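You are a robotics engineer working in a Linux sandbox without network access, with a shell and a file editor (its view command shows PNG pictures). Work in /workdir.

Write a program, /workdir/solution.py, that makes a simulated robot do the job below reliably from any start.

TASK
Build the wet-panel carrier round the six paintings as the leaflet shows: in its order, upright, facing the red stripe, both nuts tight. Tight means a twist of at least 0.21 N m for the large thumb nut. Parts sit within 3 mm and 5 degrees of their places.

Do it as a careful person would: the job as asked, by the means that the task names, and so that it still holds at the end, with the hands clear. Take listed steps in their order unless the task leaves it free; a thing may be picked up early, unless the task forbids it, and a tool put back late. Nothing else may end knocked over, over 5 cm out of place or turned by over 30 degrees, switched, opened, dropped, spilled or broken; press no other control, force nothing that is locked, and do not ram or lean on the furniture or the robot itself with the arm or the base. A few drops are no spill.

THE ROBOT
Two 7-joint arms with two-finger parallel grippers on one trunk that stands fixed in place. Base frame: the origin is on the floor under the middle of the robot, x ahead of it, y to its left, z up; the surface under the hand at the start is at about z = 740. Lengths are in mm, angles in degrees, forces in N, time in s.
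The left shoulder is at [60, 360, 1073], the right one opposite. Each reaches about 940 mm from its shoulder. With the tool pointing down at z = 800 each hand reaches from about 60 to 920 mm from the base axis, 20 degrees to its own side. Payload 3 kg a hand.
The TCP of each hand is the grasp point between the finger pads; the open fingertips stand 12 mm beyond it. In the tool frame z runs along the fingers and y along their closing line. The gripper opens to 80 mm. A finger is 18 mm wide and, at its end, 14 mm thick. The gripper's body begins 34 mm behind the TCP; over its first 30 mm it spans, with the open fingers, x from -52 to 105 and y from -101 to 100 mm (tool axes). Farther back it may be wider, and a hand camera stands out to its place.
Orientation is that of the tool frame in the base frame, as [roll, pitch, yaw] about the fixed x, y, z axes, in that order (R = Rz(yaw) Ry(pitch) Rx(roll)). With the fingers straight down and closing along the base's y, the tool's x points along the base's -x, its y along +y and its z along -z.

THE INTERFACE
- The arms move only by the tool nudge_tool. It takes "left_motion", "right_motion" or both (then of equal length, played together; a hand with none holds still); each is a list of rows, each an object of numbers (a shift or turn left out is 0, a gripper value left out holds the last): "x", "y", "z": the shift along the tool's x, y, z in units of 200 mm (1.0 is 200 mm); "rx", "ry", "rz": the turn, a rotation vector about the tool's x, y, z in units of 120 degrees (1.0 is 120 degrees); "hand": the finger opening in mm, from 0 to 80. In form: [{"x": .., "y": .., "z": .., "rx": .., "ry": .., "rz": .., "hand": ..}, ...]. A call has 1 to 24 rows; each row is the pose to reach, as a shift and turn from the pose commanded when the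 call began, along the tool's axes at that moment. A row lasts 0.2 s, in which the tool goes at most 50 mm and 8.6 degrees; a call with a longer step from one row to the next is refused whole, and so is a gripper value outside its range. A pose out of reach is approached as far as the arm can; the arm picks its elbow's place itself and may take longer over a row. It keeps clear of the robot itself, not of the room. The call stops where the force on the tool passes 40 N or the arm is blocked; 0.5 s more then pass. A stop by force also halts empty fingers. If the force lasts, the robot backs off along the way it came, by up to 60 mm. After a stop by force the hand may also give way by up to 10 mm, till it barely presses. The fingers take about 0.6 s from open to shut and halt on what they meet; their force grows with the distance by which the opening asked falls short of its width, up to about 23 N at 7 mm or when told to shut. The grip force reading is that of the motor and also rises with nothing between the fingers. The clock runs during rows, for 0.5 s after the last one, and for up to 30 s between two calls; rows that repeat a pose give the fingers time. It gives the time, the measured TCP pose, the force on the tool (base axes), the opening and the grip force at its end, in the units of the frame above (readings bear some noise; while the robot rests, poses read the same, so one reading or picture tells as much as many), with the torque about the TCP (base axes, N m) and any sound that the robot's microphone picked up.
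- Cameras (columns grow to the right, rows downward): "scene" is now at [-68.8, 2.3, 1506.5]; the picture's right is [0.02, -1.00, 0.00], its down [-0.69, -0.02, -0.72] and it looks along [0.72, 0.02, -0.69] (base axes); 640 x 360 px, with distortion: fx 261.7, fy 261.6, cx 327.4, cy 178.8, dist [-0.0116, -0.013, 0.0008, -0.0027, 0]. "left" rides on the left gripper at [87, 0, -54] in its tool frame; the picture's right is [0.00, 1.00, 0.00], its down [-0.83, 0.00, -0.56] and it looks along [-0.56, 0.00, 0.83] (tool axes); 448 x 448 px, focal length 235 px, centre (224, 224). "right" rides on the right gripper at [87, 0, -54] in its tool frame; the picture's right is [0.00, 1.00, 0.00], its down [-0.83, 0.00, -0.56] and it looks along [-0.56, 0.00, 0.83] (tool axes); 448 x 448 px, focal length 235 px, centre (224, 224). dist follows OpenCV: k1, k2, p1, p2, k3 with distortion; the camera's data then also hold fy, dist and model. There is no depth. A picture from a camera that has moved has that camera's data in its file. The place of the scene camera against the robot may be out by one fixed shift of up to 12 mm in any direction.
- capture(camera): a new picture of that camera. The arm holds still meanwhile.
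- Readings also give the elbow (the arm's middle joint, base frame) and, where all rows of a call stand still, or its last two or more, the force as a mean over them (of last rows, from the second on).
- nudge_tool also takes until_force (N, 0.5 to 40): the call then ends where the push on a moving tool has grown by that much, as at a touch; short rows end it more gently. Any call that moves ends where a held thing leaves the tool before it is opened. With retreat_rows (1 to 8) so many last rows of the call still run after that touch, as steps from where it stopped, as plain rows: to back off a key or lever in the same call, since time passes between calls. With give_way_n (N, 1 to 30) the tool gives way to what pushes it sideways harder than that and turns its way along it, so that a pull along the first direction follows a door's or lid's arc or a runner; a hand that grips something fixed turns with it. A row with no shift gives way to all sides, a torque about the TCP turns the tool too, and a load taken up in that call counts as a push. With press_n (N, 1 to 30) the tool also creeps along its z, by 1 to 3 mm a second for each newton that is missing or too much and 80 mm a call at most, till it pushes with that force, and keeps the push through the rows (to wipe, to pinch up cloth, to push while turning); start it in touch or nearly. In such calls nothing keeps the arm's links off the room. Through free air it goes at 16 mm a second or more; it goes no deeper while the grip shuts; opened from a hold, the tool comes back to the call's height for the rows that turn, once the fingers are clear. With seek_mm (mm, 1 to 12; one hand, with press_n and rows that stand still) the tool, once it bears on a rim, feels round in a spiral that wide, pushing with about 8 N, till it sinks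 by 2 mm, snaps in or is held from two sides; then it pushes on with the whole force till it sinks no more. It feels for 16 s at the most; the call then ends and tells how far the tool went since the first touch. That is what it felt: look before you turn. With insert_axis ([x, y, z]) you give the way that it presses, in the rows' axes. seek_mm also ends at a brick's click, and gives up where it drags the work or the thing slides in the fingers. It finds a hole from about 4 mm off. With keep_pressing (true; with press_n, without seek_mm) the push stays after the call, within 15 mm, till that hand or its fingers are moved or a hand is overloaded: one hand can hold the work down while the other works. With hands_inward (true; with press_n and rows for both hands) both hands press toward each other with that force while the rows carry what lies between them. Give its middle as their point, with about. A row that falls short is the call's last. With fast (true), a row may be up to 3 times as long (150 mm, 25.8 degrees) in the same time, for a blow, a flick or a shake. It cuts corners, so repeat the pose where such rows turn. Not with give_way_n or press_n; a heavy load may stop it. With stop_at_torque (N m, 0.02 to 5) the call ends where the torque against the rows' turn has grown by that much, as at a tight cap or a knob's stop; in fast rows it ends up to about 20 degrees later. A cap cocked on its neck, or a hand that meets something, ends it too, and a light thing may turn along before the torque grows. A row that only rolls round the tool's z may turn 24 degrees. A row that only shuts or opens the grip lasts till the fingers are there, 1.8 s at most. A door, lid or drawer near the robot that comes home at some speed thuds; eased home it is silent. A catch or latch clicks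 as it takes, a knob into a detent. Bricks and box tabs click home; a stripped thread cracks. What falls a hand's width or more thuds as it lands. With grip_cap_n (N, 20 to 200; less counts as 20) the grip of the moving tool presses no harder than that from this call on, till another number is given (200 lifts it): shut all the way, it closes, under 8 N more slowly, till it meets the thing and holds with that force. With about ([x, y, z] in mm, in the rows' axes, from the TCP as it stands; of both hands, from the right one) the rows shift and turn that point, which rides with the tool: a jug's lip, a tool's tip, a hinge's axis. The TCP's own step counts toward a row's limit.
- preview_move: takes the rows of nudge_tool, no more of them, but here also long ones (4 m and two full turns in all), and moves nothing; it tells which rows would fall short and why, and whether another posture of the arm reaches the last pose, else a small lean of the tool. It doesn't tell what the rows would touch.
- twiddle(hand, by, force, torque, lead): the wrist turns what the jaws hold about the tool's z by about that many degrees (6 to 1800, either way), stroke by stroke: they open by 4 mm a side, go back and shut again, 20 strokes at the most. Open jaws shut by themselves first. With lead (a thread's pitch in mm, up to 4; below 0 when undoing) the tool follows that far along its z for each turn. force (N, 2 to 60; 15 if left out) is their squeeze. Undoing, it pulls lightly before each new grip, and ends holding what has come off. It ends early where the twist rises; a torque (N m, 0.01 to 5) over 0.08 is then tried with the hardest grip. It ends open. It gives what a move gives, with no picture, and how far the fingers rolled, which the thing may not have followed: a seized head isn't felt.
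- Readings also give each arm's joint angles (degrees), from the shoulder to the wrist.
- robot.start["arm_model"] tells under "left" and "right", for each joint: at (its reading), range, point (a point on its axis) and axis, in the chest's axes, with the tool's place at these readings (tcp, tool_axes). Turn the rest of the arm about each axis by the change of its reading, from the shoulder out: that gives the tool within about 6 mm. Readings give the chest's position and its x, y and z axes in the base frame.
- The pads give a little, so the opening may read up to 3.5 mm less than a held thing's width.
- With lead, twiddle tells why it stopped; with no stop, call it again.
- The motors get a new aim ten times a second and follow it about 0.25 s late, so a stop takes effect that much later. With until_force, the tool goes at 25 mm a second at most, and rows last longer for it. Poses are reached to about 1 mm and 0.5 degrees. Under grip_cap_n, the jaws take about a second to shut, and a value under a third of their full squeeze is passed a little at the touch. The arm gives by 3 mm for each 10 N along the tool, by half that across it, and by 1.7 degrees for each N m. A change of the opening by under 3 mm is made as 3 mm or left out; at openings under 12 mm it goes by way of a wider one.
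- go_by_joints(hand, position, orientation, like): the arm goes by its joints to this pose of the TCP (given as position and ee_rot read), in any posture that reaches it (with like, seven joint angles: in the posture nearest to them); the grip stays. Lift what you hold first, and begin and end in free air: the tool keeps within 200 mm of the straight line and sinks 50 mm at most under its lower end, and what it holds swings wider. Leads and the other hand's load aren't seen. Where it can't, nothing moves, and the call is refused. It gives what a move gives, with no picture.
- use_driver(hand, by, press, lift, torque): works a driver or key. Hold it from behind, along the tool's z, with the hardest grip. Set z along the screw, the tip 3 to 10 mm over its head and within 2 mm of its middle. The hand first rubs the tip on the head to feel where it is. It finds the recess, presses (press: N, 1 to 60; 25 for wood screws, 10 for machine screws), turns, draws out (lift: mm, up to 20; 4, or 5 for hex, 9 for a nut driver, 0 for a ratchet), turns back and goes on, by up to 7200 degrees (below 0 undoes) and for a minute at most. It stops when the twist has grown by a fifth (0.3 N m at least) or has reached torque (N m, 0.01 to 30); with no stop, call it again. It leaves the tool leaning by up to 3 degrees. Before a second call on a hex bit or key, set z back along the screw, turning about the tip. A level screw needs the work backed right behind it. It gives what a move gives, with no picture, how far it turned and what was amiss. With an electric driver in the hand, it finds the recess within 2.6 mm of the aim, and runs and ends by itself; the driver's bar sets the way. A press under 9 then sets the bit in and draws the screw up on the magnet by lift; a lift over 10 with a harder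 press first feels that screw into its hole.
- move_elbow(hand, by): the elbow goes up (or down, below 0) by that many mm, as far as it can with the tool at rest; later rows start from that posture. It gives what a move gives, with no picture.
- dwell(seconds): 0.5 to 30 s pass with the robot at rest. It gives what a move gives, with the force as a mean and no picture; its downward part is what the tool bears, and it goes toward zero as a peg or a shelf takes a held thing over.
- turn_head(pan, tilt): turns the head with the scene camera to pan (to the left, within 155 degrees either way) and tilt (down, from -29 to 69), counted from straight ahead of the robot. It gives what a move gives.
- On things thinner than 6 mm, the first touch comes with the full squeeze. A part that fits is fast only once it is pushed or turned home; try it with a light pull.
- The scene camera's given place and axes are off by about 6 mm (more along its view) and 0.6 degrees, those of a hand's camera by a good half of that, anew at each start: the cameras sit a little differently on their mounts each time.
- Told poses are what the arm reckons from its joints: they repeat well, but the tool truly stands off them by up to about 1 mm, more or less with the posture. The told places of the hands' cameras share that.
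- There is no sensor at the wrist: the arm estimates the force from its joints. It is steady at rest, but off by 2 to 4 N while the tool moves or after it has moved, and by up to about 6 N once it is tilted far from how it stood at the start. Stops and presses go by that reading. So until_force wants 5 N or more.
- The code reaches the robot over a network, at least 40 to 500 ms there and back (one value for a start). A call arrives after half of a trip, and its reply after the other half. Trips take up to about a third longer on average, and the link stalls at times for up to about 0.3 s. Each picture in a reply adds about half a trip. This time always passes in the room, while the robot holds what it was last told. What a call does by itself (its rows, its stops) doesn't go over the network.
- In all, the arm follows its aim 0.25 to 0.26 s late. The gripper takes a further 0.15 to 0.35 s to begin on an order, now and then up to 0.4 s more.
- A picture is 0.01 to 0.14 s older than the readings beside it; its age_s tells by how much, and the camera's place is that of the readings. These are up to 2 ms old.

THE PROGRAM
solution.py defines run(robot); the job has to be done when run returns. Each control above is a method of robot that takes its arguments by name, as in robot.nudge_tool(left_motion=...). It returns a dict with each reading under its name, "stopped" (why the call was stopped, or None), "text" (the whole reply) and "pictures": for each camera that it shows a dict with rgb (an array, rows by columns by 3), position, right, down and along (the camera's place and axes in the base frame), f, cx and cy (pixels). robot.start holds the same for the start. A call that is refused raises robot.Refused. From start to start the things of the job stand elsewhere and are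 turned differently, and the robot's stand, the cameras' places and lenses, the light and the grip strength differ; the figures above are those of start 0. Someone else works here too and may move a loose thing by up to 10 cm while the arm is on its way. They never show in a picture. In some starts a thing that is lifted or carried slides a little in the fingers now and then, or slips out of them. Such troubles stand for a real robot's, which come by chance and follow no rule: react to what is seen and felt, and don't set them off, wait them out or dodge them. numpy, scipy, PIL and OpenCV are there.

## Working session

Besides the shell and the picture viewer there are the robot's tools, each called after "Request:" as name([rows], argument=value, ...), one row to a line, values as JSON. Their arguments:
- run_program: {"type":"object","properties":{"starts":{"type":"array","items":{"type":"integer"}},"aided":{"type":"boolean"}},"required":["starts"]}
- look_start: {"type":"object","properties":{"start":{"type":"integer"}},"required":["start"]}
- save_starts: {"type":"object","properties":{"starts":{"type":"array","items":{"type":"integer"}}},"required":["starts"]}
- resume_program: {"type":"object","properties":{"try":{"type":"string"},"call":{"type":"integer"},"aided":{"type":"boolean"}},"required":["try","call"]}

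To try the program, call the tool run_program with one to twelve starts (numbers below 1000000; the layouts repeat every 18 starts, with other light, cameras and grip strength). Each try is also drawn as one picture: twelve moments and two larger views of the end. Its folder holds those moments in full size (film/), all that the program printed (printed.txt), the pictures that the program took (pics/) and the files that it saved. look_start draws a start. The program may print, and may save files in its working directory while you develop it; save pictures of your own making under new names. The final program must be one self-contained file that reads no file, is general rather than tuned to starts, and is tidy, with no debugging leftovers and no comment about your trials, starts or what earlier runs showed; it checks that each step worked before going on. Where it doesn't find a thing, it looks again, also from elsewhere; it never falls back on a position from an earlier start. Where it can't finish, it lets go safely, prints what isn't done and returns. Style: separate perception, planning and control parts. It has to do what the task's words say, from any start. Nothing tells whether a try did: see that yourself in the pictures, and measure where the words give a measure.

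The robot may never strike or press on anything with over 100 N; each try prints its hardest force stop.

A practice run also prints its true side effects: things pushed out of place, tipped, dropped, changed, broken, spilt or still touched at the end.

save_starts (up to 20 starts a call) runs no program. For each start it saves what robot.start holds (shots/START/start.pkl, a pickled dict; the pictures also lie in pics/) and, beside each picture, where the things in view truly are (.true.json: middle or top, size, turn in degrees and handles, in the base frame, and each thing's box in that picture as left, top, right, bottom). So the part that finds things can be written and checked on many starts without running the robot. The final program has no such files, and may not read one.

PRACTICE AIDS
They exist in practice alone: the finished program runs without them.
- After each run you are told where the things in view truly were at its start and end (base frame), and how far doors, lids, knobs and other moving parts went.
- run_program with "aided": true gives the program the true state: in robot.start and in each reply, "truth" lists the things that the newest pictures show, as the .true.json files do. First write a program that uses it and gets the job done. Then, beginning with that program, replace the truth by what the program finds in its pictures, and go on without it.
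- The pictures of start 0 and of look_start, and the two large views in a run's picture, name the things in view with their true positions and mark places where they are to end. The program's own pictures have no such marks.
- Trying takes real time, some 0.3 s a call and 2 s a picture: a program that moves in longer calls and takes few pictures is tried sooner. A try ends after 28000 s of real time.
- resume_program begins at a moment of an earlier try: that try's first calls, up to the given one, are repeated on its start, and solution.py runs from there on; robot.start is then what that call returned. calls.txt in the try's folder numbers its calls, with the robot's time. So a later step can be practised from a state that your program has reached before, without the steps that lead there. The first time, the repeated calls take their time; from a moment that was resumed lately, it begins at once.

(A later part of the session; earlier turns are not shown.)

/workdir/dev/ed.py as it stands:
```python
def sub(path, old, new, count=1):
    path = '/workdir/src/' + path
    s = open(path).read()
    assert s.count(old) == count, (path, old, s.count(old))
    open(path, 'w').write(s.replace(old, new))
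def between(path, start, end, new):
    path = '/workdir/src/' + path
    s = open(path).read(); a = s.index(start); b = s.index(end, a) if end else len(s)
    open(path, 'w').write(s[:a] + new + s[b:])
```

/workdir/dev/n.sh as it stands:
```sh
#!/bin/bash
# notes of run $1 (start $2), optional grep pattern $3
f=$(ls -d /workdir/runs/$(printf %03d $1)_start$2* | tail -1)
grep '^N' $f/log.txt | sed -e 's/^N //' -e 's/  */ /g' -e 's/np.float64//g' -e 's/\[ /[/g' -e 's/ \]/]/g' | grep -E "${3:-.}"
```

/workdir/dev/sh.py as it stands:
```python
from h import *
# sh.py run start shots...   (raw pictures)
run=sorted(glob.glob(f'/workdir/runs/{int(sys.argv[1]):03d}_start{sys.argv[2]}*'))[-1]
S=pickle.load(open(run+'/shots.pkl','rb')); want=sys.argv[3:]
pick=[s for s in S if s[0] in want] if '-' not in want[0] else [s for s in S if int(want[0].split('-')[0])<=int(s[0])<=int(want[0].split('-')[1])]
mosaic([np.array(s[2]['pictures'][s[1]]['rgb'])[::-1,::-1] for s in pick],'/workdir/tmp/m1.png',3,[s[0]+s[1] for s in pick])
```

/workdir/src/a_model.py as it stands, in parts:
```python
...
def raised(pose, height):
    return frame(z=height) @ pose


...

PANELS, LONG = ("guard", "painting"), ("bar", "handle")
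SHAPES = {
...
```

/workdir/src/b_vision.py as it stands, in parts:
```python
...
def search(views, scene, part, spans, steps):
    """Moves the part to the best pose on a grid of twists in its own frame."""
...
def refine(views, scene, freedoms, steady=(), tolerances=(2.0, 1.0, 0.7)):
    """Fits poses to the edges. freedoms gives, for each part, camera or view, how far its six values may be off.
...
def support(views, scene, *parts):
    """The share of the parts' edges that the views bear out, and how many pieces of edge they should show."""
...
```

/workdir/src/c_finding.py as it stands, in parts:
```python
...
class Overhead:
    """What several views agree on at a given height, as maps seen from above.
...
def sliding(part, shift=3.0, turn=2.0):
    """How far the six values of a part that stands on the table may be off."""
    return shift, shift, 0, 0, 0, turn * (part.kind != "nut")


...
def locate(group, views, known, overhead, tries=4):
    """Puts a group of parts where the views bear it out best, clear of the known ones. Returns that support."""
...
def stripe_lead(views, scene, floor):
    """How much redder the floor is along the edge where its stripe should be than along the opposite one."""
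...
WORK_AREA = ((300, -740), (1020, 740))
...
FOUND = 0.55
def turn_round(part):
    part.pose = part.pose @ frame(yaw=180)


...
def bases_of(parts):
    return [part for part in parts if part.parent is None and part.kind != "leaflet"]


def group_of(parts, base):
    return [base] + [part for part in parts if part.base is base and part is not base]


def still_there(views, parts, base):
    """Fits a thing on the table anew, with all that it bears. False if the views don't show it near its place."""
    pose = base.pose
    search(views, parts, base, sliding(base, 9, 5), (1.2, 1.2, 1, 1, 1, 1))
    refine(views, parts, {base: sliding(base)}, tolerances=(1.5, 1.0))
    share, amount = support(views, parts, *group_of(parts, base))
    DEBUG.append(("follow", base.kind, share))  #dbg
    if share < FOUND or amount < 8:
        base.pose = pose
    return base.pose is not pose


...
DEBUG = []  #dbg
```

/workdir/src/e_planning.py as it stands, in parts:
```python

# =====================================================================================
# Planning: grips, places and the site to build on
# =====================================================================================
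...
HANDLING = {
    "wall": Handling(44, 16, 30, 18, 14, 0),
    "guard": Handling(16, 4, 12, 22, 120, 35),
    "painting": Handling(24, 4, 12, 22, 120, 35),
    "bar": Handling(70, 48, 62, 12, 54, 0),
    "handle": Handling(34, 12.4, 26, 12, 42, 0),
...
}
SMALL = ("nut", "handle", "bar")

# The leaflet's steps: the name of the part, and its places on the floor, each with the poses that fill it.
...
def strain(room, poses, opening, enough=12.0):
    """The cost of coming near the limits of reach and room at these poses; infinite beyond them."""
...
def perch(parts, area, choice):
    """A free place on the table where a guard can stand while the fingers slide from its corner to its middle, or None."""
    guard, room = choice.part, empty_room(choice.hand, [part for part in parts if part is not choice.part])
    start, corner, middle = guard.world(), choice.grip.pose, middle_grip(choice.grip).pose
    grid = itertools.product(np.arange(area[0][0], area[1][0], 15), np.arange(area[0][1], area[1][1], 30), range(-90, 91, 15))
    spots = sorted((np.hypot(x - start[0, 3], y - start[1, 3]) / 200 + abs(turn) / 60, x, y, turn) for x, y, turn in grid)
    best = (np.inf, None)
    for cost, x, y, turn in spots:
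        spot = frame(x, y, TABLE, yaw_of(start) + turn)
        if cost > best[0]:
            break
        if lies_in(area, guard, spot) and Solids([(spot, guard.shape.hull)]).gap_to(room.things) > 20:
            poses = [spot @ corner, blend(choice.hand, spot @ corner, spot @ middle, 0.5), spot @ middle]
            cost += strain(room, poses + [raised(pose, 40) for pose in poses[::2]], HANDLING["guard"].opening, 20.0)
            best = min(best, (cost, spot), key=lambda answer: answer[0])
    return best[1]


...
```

```bash
cd /workdir/dev; grep -n "still_there" ../src/*.py; grep -B14 "trouble the left hand fell short" ../runs/058_start165/log.txt | grep -v "^      stopped" | cut -c1-230; python - <<'E'
from ed import *
between('c_finding.py', 'def still_there(', '# =====================================================================================\n# Perception: finding what has fallen', '''def refind(views, parts, base):
    """Fits a thing on the table anew, with all that it bears, if the views show it near its place. Returns their support."""
    pose = base.pose
    search(views, parts, base, sliding(base, 9, 5), (1.2, 1.2, 1, 1, 1, 1))
    refine(views, parts, {base: sliding(base)}, tolerances=(1.5, 1.0))
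    share, amount = support(views, parts, *group_of(parts, base))
    DEBUG.append(("follow", base.kind, share))  #dbg
    if share < FOUND or amount < 8:
        base.pose = pose
    return share * (base.pose is not pose)


def follow_up(views, parts):
    """Fits the known things anew, and looks all over for those that have gone or fit poorly. Returns the ones not found."""
    shares = {base: refind(views, parts, base) for base in bases_of(parts)}
    gone = [base for base in shares if not shares[base] and (len(group_of(parts, base)) > 1 or base.kind not in ("rack", "stand"))]
    for base in gone + [base for base in shares if base.kind in SMALL and 0 < shares[base] < 0.68]:
        group, pose = group_of(parts, base), base.pose
        known = [part for part in parts if part.base is not base and part.base not in gone]
        locate(group, views, known, Overhead(views, WORK_AREA, known))
        if support(views, known + group, *group)[0] < max(FOUND, shares[base] + 0.05):
            base.pose = pose
            continue
        gone = [thing for thing in gone if thing is not base]
        if base.kind == "floor" and stripe_lead(views, parts, base) < 0:
            turn_round(base)
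    return gone


''')
sub('g_bench.py', 'still_there(views', 'refind(views')
sub('a_model.py', 'PANELS, LONG = ("guard", "painting"), ("bar", "handle")', 'PANELS, LONG, SMALL = ("guard", "painting"), ("bar", "handle"), ("nut", "handle", "bar")')
sub('e_planning.py', 'SMALL = ("nut", "handle", "bar")\n', '')
sub('e_planning.py', '''            cost += strain(room, poses + [raised(pose, 40) for pose in poses[::2]], HANDLING["guard"].opening, 20.0)
''', '''            cost += strain(room, poses + [raised(pose, 40) for pose in poses[::2]], HANDLING["guard"].opening, 20.0)
            cost += max(90 - min(x - area[0][0], y - area[0][1], area[1][1] - y), 0) / 40
''')
sub('e_planning.py', '''"""A free place on the table where a guard can stand while the fingers slide from its corner to its middle, or None."""''',
 '''"""A free place, away from the table's edge, to stand a guard while the fingers go from its corner to its middle; or None."""''')
E
sed -n '/^class Part/,/^def /p' ../src/a_model.py | head -70; cat t29.py
```

```text
../src/c_finding.py:337:def still_there(views, parts, base):
../src/c_finding.py:351:    gone = [group_of(parts, base) for base in bases_of(parts) if not still_there(views, parts, base)]
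../src/g_bench.py:97:                still_there(views, self.parts, base)
N sight wall base [ 0.3 -0.1  0. ] own [ 0.1 -0.2  0.   0.   0.  -0. ] [ 0.87 69.18] T d[ 1.  -0.3 -0.5] yaw -0.1 tilt 0
  #119 nudge l 9 {'until_force': 14.0} [552.8, 398.4, 869.2] [179.8, 0.1, -166.9] F [-0.1, -0.8, 1.8] M [0.14, -0.21, -0.02] gap 44.2 q [ -7  11   2 139  -1  30  10] t 197.9 
  #120 nudge l 7 {'until_force': 9.0} [553.0, 398.4, 844.2] [179.8, 0.1, -166.9] F [0.7, -0.7, 2.7] M [0.19, -0.11, 0.03] gap 44.2 q [ -7  15   2 139  -2  27  10] t 199.9 
  #121 nudge l 1  [553.0, 398.4, 844.0] [179.8, 0.1, -166.9] F [0.6, -0.6, 2.7] M [0.21, -0.19, 0.04] gap 15.8 q [ -7  15   2 139  -2  26  10] t 201.7 
  #122 nudge l 5 {'until_force': 14.0} [552.6, 398.5, 862.0] [179.8, 0.0, -166.9] F [0.1, 1.3, -3.1] M [-0.08, -0.18, -0.12] gap 15.8 q [ -7  12   2 139  -1  29  10] t 203.4 
  #124 capture left shot 26
N hold wall k 0 [0.89 0.89] [-0.4  1.1  0.1] T d[ 0.1 -0.1  0.9] yaw -0.0 tilt 0
  #125 nudge l 5  [552.6, 398.5, 1061.9] [179.8, -0.1, -166.9] F [0.4, 0.0, -3.1] M [0.04, -0.01, -0.21] gap 15.8 q [ -7  -8   2 130   0  59   9] t 207.1 
  #126 go_by l 0 {'like': array([ 25.,  30.,   0.,  77.,  -0.,  73., -56.])} [701.3, 57.7, 1061.5] [-180.0, -0.4, 99.0] F [0.6, 2.0, -0.6] M [-0.05, -0.14, -0.09] gap 15.8 q [ 24  30   1  77  -1  73 -55] t 209.7 
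  #127 nudge l 4  [702.2, 58.5, 883.6] [-180.0, 0.1, 99.0] F [0.3, 0.5, 0.8] M [0.07, -0.2, -0.16] gap 15.8 q [ 24  40   2  88  -2  52 -55] t 211.1 
  #129 capture left shot 27
N hold wall k 0 [0.83 0.83] [-1.9 -0.   1.5] T d[ 0.4 -0.1  1.3] yaw 0.3 tilt 0
N over wall [-1.5  0.1 -0.2  0.1  1.2  0.2] 0.81 base [-0.2  0.1 -0. ] T d[ 0.5 -0.4  1. ] yaw 0.2 tilt 0
  #130 nudge l 3  [701.7, 60.2, 863.3] [179.8, 1.3, 99.0] F [-1.2, -1.7, 13.2] M [0.11, -0.22, -0.13] gap 15.8 q [ 23  42   3  89  -1  49 -56] t 214.4 
N !!!! trouble the left hand fell short ['assemble', 'seat_wall', 'lower_onto', 'move']
class Part(Posed):
    """A thing on the table: its pose counts from its parent, which is another part, a hand's name or None."""

    def __init__(self, kind, pose, parent=None, name=None):
        self.kind, self.shape, self.pose, self.parent = kind, SHAPES[kind], pose, parent
        self.name = name or kind

    def __deepcopy__(self, memo):
        return Part(self.kind, self.pose, copy.deepcopy(self.parent, memo), self.name)

    def world(self, tools=None):
        """Pose in the base frame; tools gives the poses of the hands by name."""
        if self.parent is None:
            return self.pose
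        if isinstance(self.parent, Part):
            return self.parent.world(tools) @ self.pose
        return tools[self.parent] @ self.pose

    @property
    def held(self):
        return self.parent in HANDS

    @property
    def holder(self):
        """The name of the hand that carries the part, or None."""
        return self.parent.holder if isinstance(self.parent, Part) else self.parent

    @property
    def base(self):
        """The part that stands on the table and bears this one."""
        return self.parent.base if isinstance(self.parent, Part) else self

    def rides_on(self, other):
        return self is other or (isinstance(self.parent, Part) and self.parent.rides_on(other))
from h import *
import time
for i in map(int,sys.argv[1:]):
    sc=scene(i); area=pickle.load(open(f'../tmp/area{i}.pkl','rb')); t=time.time(); DEBUG.clear()
    ch=preparation(sc,area); fl=floor_of(sc); t1=time.time()-t
    msg=[]; extra=[]
    if ch is not None:
        for c in ch: c.part.pose=c.goal
        while True:
            left,places=next(open_steps(sc),([],[]))
            if not left: break
            c=next_choice(sc,left,places)
            if c.hand is None: msg.append('FAIL '+c.part.name); break
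            if c.part.kind=='guard':
                t=time.time(); sp=perch(sc,area,c)
                msg.append('%s g%.1f '%(c.hand[0],c.grip.cost)+('None' if sp is None else '%d/%d'%(np.linalg.norm((sp-c.part.world())[:2,3]),wrap(yaw_of(sp)-yaw_of(c.part.world())))+' t%.1f'%(time.time()-t)))
                if sp is not None: extra.append((sp,c.part.shape.hull,(255,0,255)))
            c.part.parent,c.part.pose=fl,c.seat
            if len(extra)==2 and c.part.kind=='guard': Image.fromarray(plan_view(sc,extra,title=str(i))).save(f'../tmp/p{i}.png')
    print(i,'t%.0f'%t1,None if ch is None else [c.part.name for c in ch],msg,flush=True)
```

```bash
cd /workdir/dev; sed -n '/^CAMERA_MOUNT/,/^class Posed/p' ../src/a_model.py; sed -n '/^TABLE/,/^def bar_shape/p' ../src/a_model.py; grep -A22 "trouble the left hand fell short" ../runs/058_start165/log.txt | grep -v "^      stopped" | cut -c1-200;  ./n.sh 58 165 "choice|lowered"; python sh.py 58 165 129 132
```

```text
CAMERA_MOUNT = np.array([[0, -0.8274, -0.5616, 86.6], [1, 0, 0, 0], [0, -0.5616, 0.8274, -53.6], [0, 0, 0, 1]])


def finger_boxes(gap):
    """The two fingers in the tool frame: pads, sloping shanks and roots."""
    boxes = []
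    for side in (-1, 1):
        for half, inner, outer, top, bottom in ((9.2, 0, 14.5, -8, 12), (10, 4, 21, -16, -6), (11, 8, 28, -25, -14), (13, 8, 38, -46, -23)):
            boxes.append(np.sort([(-half, side * (gap / 2 + inner), top), (half, side * (gap / 2 + outer), bottom)], 0))
    return np.array(boxes)


# Palm (lower and upper), wrist, camera and the camera's strut.
PALM_BOXES = np.array([[(-21, -102, -60), (21, 102, -34)], [(-31, -102, -112), (31, 102, -60)],
                       [(-48, -66, -215), (48, 66, -104)], [(74, -16, -86), (113, 16, -46)],
                       [(25, -8, -102), (90, 8, -62)]], float)


class Posed:
TABLE = 740.0


def unit(v):
    return v / np.linalg.norm(v, axis=-1, keepdims=True)


def wrap(angle, period=360.0):
    return (angle + period / 2) % period - period / 2


def frame(x=0.0, y=0.0, z=0.0, yaw=0.0, pitch=0.0, roll=0.0):
    angles = np.radians([yaw, pitch, roll])
    (cy, cp, cr), (sy, sp, sr) = np.cos(angles).tolist(), np.sin(angles).tolist()
    return np.array([[cy * cp, cy * sp * sr - sy * cr, cy * sp * cr + sy * sr, x],
                     [sy * cp, sy * sp * sr + cy * cr, sy * sp * cr - cy * sr, y],
                     [-sp, cp * sr, cp * cr, z], [0, 0, 0, 1]])


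def from_twist(twist):
    """Pose from a shift and a rotation vector (degrees)."""
    pose = np.eye(4)
    pose[:3, :3] = Rotation.from_rotvec(twist[3:], degrees=True).as_matrix()
    pose[:3, 3] = twist[:3]
    return pose


def to_twist(pose):
    return np.r_[pose[:3, 3], Rotation.from_matrix(pose[:3, :3]).as_rotvec(degrees=True)]


def inverse(pose):
    back = np.eye(4)
    back[:3, :3] = pose[:3, :3].T
    back[:3, 3] = -pose[:3, :3].T @ pose[:3, 3]
    return back


def apply(pose, points):
    return np.asarray(points, float) @ pose[:3, :3].T + pose[:3, 3]


def yaw_of(pose):
    return np.degrees(np.arctan2(pose[1, 0], pose[0, 0]))


def tilt_of(pose):
    """Angle between a part's own upward axis and the vertical."""
    return np.degrees(np.arccos(np.clip(pose[2, 2], -1, 1)))


def upright(pose):
    return frame(*pose[:3, 3], yaw_of(pose))


def raised(pose, height):
    return frame(z=height) @ pose


class Shape:
    """A part as solid boxes, which hide things, and short pieces of edge, which show in pictures.

    A piece has a middle, a direction, a length, the way to its darker side if that is
    known, and a radius if it is the axis of a round bar, of which the outline shows.
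    """

    PIECE = 11.0

    def __init__(self):
        self.boxes = np.zeros((0, 2, 3))
        self.pieces = np.zeros((0, 11))
        self.outer = None

    def solid(self, low, high):
        self.boxes = np.concatenate([self.boxes, [np.sort([low, high], axis=0)]])
        return self

    def edge(self, start, end, dark=(0, 0, 0), radius=0.0):
        start, end = np.array(start, float), np.array(end, float)
        length = np.linalg.norm(end - start)
        count = int(np.ceil(length / self.PIECE))
        rows = [np.r_[start + (end - start) * (i + 0.5) / count, (end - start) / length, length / count, dark, radius]
                for i in range(count)]
        self.pieces = np.vstack([self.pieces, rows])
        return self

    def outline(self, corners, dark_inside=False):
        corners = np.array(corners, float)
        for start, end in zip(corners, np.roll(corners, -1, axis=0)):
            self.edge(start, end, unit(corners.mean(0) - (start + end) / 2) * dark_inside)
        return self

    def rectangle(self, x0, x1, y0, y1, z, dark_inside=False):
        return self.outline([(x0, y0, z), (x1, y0, z), (x1, y1, z), (x0, y1, z)], dark_inside)

    def circle(self, x, y, z, radius, count, dark_inside=False):
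        angles = np.arange(count) * 2 * np.pi / count
        reach = radius * (1 + 1 / np.cos(np.pi / count)) / 2
        return self.outline([(x + reach * np.cos(a), y + reach * np.sin(a), z) for a in angles], dark_inside)

    def block(self, x0, x1, y0, y1, z0, z1):
        self.solid((x0, y0, z0), (x1, y1, z1))
        self.rectangle(x0, x1, y0, y1, z0).rectangle(x0, x1, y0, y1, z1)
        for x, y in itertools.product((x0, x1), (y0, y1)):
            self.edge((x, y, z0), (x, y, z1))
        return self

    def round_bar(self, start, end, radius):
        return self.edge(start, end, radius=radius).edge(start, end, radius=-radius)

    def within(self, *boxes):
        """Sets the boxes that a hand has to keep clear of, where they differ from the solid ones."""
        self.outer = np.array(boxes, float)
        return self

    @property
    def hull(self):
        return self.boxes if self.outer is None else self.outer

    @property
    def bounds(self):
        return self.boxes[:, 0].min(0), self.boxes[:, 1].max(0)


# Each part has its origin in the middle of the face that it stands on. The floor's stripe and the
# painted side of a panel look along -y, the grooves of a wall along +x.
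FLOOR_TOP = 15.0
ROD_X, ROD_TOP = 101.0, 153.0
WALL_X = 77.6
WALL_HEIGHT, TENON = 108.0, 9.0
GROOVE_Y = 63.0 - 18.0 * np.arange(8)
GROOVE_WIDTH, GROOVE_MOUTH, GROOVE_DEPTH = 4.9, 6.2, 6.0
PAINTING_HEIGHT, GUARD_HEIGHT = 100.0, 36.0
BAR_HEIGHT, BAR_PAD, PLATE_HEIGHT, HANDLE_HEIGHT, NUT_HEIGHT = 12.0, 4.0, 5.0, 55.0, 14.0
GRIP_RADIUS, GRIP_HEIGHT = 6.2, 46.5
BAR_SEAT, HANDLE_SEAT, NUT_SEAT, THREAD_START = 119.0, 131.0, 136.0, 143.0
STAND_HEIGHT = 16.0
SLOT_Y, SLOT_FLOOR = (-80.0, -40.0, 20.0, 80.0), 5.0


def floor_shape():
    shape = Shape().block(-116, 116, -83, 83, 0, FLOOR_TOP)
    for side in (-1, 1):
        shape.rectangle(side * WALL_X - 4.35, side * WALL_X + 4.35, -50.3, 50.3, FLOOR_TOP, dark_inside=True)
        shape.solid((side * ROD_X - 2.1, -2.1, FLOOR_TOP), (side * ROD_X + 2.1, 2.1, ROD_TOP))
        shape.round_bar((side * ROD_X, 0, FLOOR_TOP), (side * ROD_X, 0, ROD_TOP - 2), 3.0)
    shape.edge((-60, -74, FLOOR_TOP), (60, -74, FLOOR_TOP), dark=-Y)
    return shape.within(shape.boxes[0], *[((x - 5, -5, 0), (x + 5, 5, ROD_TOP)) for x in (-ROD_X, ROD_X)])


def wall_shape():
    root = 8 - GROOVE_DEPTH
    shape = Shape().solid((-8, -76, 0), (root, 76, WALL_HEIGHT)).block(-4, 4, -50, 50, -TENON, 0)
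    limits = np.r_[-76, np.sort(np.r_[GROOVE_Y - GROOVE_WIDTH / 2, GROOVE_Y + GROOVE_WIDTH / 2]), 76]
    for z in (0, WALL_HEIGHT):
        shape.edge((-8, -76, z), (-8, 76, z)).edge((-8, -76, z), (8, -76, z)).edge((-8, 76, z), (8, 76, z))
    for y in (-76, 76):
        shape.edge((-8, y, 0), (-8, y, WALL_HEIGHT))
    for y0, y1 in limits.reshape(-1, 2):
        shape.solid((root, y0, 0), (8, y1, WALL_HEIGHT))
        shape.edge((8, y0, 0), (8, y1, 0)).edge((8, y0, WALL_HEIGHT), (8, y1, WALL_HEIGHT))
        for y, outward in ((y0, -Y), (y1, Y)):
            shape.edge((8, y, 0), (8, y, WALL_HEIGHT))
            if abs(y) < 76:
                lip = y - outward[1] * (GROOVE_MOUTH - GROOVE_WIDTH) / 2
                shape.edge((root, lip, WALL_HEIGHT), (8, lip, WALL_HEIGHT), dark=outward)
    for y in GROOVE_Y:
        shape.edge((root, y - GROOVE_WIDTH / 2, WALL_HEIGHT), (root, y + GROOVE_WIDTH / 2, WALL_HEIGHT), dark=X)
    return shape.within(((-8, -76, 0), (8, 76, WALL_HEIGHT)), ((-4, -50, -TENON), (4, 50, 0)))


def bar_shape():
N !!!! trouble the left hand fell short ['assemble', 'seat_wall', 'lower_onto', 'move']
  #131 nudge l 19 {'until_force': 20.0} [701.2, 60.6, 1006.8] [179.9, 1.1, 99.1] F [0.2, 0.9, -2.0] M [-0.06, -0.13, -0.12] gap 15.8 q [ 22  31   4  84  -1  64 -55] t 221.2 
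  #132 nudge l 1  [701.3, 60.8, 1033.1] [-180.0, 1.1, 99.1] F [-1.6, 0.9, -1.2] M [0.07, -0.42, -0.13] gap 15.8 q [ 22  30   4  82  -1  68 -55] t 222.2 
  #133 go_by l 0 {'like': array([ -4.,  -7.,   0., 133.,  -0.,  53.,   9.])} [551.0, 397.8, 1033.8] [-179.7, 1.3, -166.7] F [0.1, -0.7, -1.3] M [0.15, -0.22, -0.17] gap 15.8 q [  1  -8  -6 133  -1  53
  #134 nudge l 4  [551.4, 397.4, 873.9] [179.8, 1.4, -166.7] F [-0.5, 0.4, 0.1] M [0.1, -0.25, -0.21] gap 15.8 q [ -4  10   0 140  -1  29  10] t 226.2 
  #136 capture left shot 28
N held wall k 7 [0.68 0.83] [-0.7 21.7  0.9] T d[ 0.  -0.1  1.2] yaw -0.3 tilt 0
N over wall [-1.6  0.2  0.5 -0.   1.1  0. ] 0.9 base [-0.2 -0.2  0.1] T d[-0.   0.2  1.2] yaw -0.3 tilt 0
  #137 nudge l 1  [551.3, 397.7, 883.5] [179.8, 1.3, -166.7] F [-0.3, 0.6, -2.0] M [0.0, -0.06, -0.21] gap 15.8 q [ -4   9   0 140  -1  30  10] t 229.0 
  #139 capture left shot 29
N hold wall k 0 [0.89 0.89] [-1.7  0.6  1.1] T d[0.4 0.1 1.4] yaw -0.3 tilt 0
N over wall [-1.6  0.2  0.5 -0.   1.1  0. ] 0.89 base [-0.2  0.1  0.1] T d[0.4 0.4 1.3] yaw -0.3 tilt 0
  #140 nudge l 1  [551.2, 397.8, 880.0] [179.8, 1.3, -166.7] F [-1.1, 0.7, 0.1] M [0.04, -0.3, 0.0] gap 15.8 q [ -4   9   0 140  -1  30  10] t 231.8 
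  #141 nudge l 1  [551.1, 398.0, 881.7] [179.8, 1.3, -166.7] F [-1.2, 0.8, -1.0] M [0.04, -0.32, -0.02] gap 15.8 q [ -4   9   0 140  -1  30  10] t 232.7 
  #142 nudge l 1  [552.1, 398.0, 880.0] [179.8, 1.3, -166.7] F [-0.7, 0.9, -0.3] M [-0.04, -0.22, -0.07] gap 15.8 q [ -4   9   0 140  -1  30  10] t 233.5 
  #143 nudge l 1  [551.1, 396.8, 881.5] [179.8, 1.3, -166.7] F [0.0, 1.3, -1.7] M [-0.12, -0.13, -0.09] gap 15.8 q [ -4   9   0 140  -1  30  10] t 234.4 
  #144 nudge l 1  [551.1, 398.0, 879.9] [179.8, 1.3, -166.7] F [-0.3, 0.1, -0.8] M [0.08, -0.24, -0.03] gap 15.8 q [ -4   9   0 140  -1  30  10] t 235.3 
  #145 nudge l 8 {'until_force': 7.0} [551.5, 397.7, 865.6] [179.8, 1.3, -166.7] F [-1.0, 0.4, 1.0] M [-0.09, -0.22, -0.16] gap 15.8 q [ -4  11   0 140  -1  28  10] t 237.6 
  #147 capture left shot 30
N hold wall k 0 [0.91 0.91] [-1.5  0.7  0.9] T d[ 0.2 -0.8  1.2] yaw -0.3 tilt 0
N over wall [-1.4  0.2  0.6  0.1  1.   0. ] 0.91 base [ 0.1  0.  -0.1] T d[ 0.2 -0.5  1.1] yaw -0.3 tilt 0
N lowered wall 0.4 0.4
  #148 nudge l 1  [551.5, 397.7, 865.7] [179.8, 1.3, -166.7] F [-1.6, 0.5, 1.8] M [-0.05, -0.37, -0.15] gap 29.7 q [ -4  11   0 140  -1  28  10] t 240.7 
lowered handle 0.1 0.0
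== choice wall right 0.3 (90, 0) call 82
lowered wall -0.4 0.1
== choice wall left 0.3 (90, 0) call 111
lowered wall 0.4 0.4
== choice wall left 0.3 (90, 0) call 151
lowered wall -0.5 0.5
== choice guard left 3.2 (180, 1.5) call 180
== choice guard left 0.3 (180, 0) call 340
```

View /workdir/tmp/m1.png

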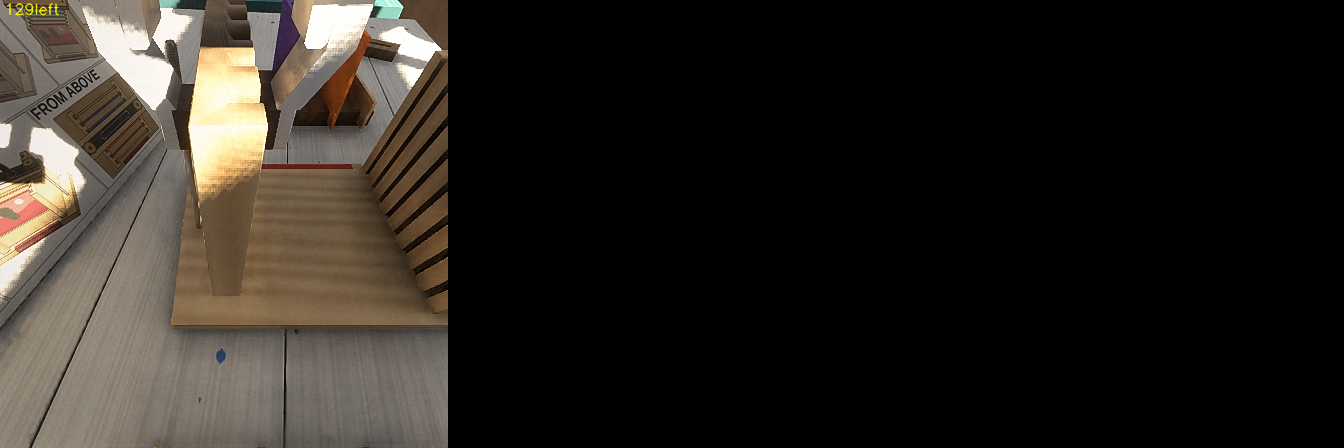

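```bash
cd /workdir; wc -l src/*.py; ls dev | tr '\n' ' '; cat dev/mk.sh; cat dev/final.py; grep -n "still_there" -r dev/*.py src/*.py | head
```

```text
   329 src/a_model.py
   287 src/b_vision.py
   513 src/c_finding.py
   246 src/d_geometry.py
   568 src/e_planning.py
   156 src/f_control.py
   214 src/g_bench.py
   530 src/h_job.py
  2843 total
__pycache__ cont.py e1.py e10.py e11.py e12.py e13.py e14.py e15.py e16.py e17.py e18.py e19.py e2.py e3.py e4.py e5.py e50.py e51.py e52.py e53.py e6.py e60.py e61.py e7.py e8.py e9.py ed.py final.py h.py hd.py k1.py lg.sh lib0.py mk.sh mo.py n.sh nofasten.py ov.py par.sh r.sh sh.py sheet.py show.py t1.py t10.py t11.py t12.py t13.py t14.py t15.py t16.py t17.py t18.py t19.py t2.py t20.py t21.py t22.py t23.py t24.py t25.py t26.py t27.py t28.py t29.py t3.py t30.py t4.py t40.py t41.py t42.py t43.py t44.py t45.py t5.py t50.py t51.py t52.py t6.py t60.py t61.py t62.py t63.py t64.py t65.py t66.py t7.py t70.py t71.py t72.py t73.py t74.py t75.py t76.py t77.py t78.py t79.py t8.py t80.py t81.py t82.py t83.py t84.py t9.py t90.py t91.py t92.py t93.py truth.py two.sh x.py y.py #!/bin/bash
cd /workdir; cat src/[a-z]_*.py dev/x.py "$@" > solution.py; python -m py_compile solution.py
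"""builds the clean solution.py from src"""
import glob, re, ast, collections, py_compile
text = ''.join(open(f).read() for f in sorted(glob.glob('/workdir/src/[a-z]_*.py')))
text = '\n'.join(l for l in text.split('\n') if not l.rstrip().endswith('#dbg'))
text = re.sub(r'\n{4,}', '\n\n\n', text).rstrip() + '\n'
assert 'note(' not in text and 'DEBUG' not in text
open('/workdir/solution.py', 'w').write(text); py_compile.compile('/workdir/solution.py', doraise=True)
tree = ast.parse(text); used = collections.Counter(); defined = []
for n in ast.walk(tree):
    if isinstance(n, ast.Name) and isinstance(n.ctx, ast.Load): used[n.id] += 1
    if isinstance(n, ast.Attribute) and isinstance(n.ctx, ast.Load): used[n.attr] += 1
    if isinstance(n, (ast.FunctionDef, ast.ClassDef)): defined.append(n.name)
    if isinstance(n, ast.alias): defined.append((n.asname or n.name))
    if isinstance(n, ast.Name) and isinstance(n.ctx, ast.Store): defined.append(n.id)
    if isinstance(n, ast.Attribute) and isinstance(n.ctx, ast.Store): defined.append(n.attr)
    if isinstance(n, ast.arg): defined.append(n.arg)
print('unused:', sorted({d for d in defined if not used[d] and not d.startswith('_')}))
import builtins
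print('undefined:', sorted({n.id for n in ast.walk(tree) if isinstance(n, ast.Name) and n.id not in defined and not hasattr(builtins, n.id)}))
print(text.count('\n'), 'lines; longest', max(map(len, text.split('\n'))))
```

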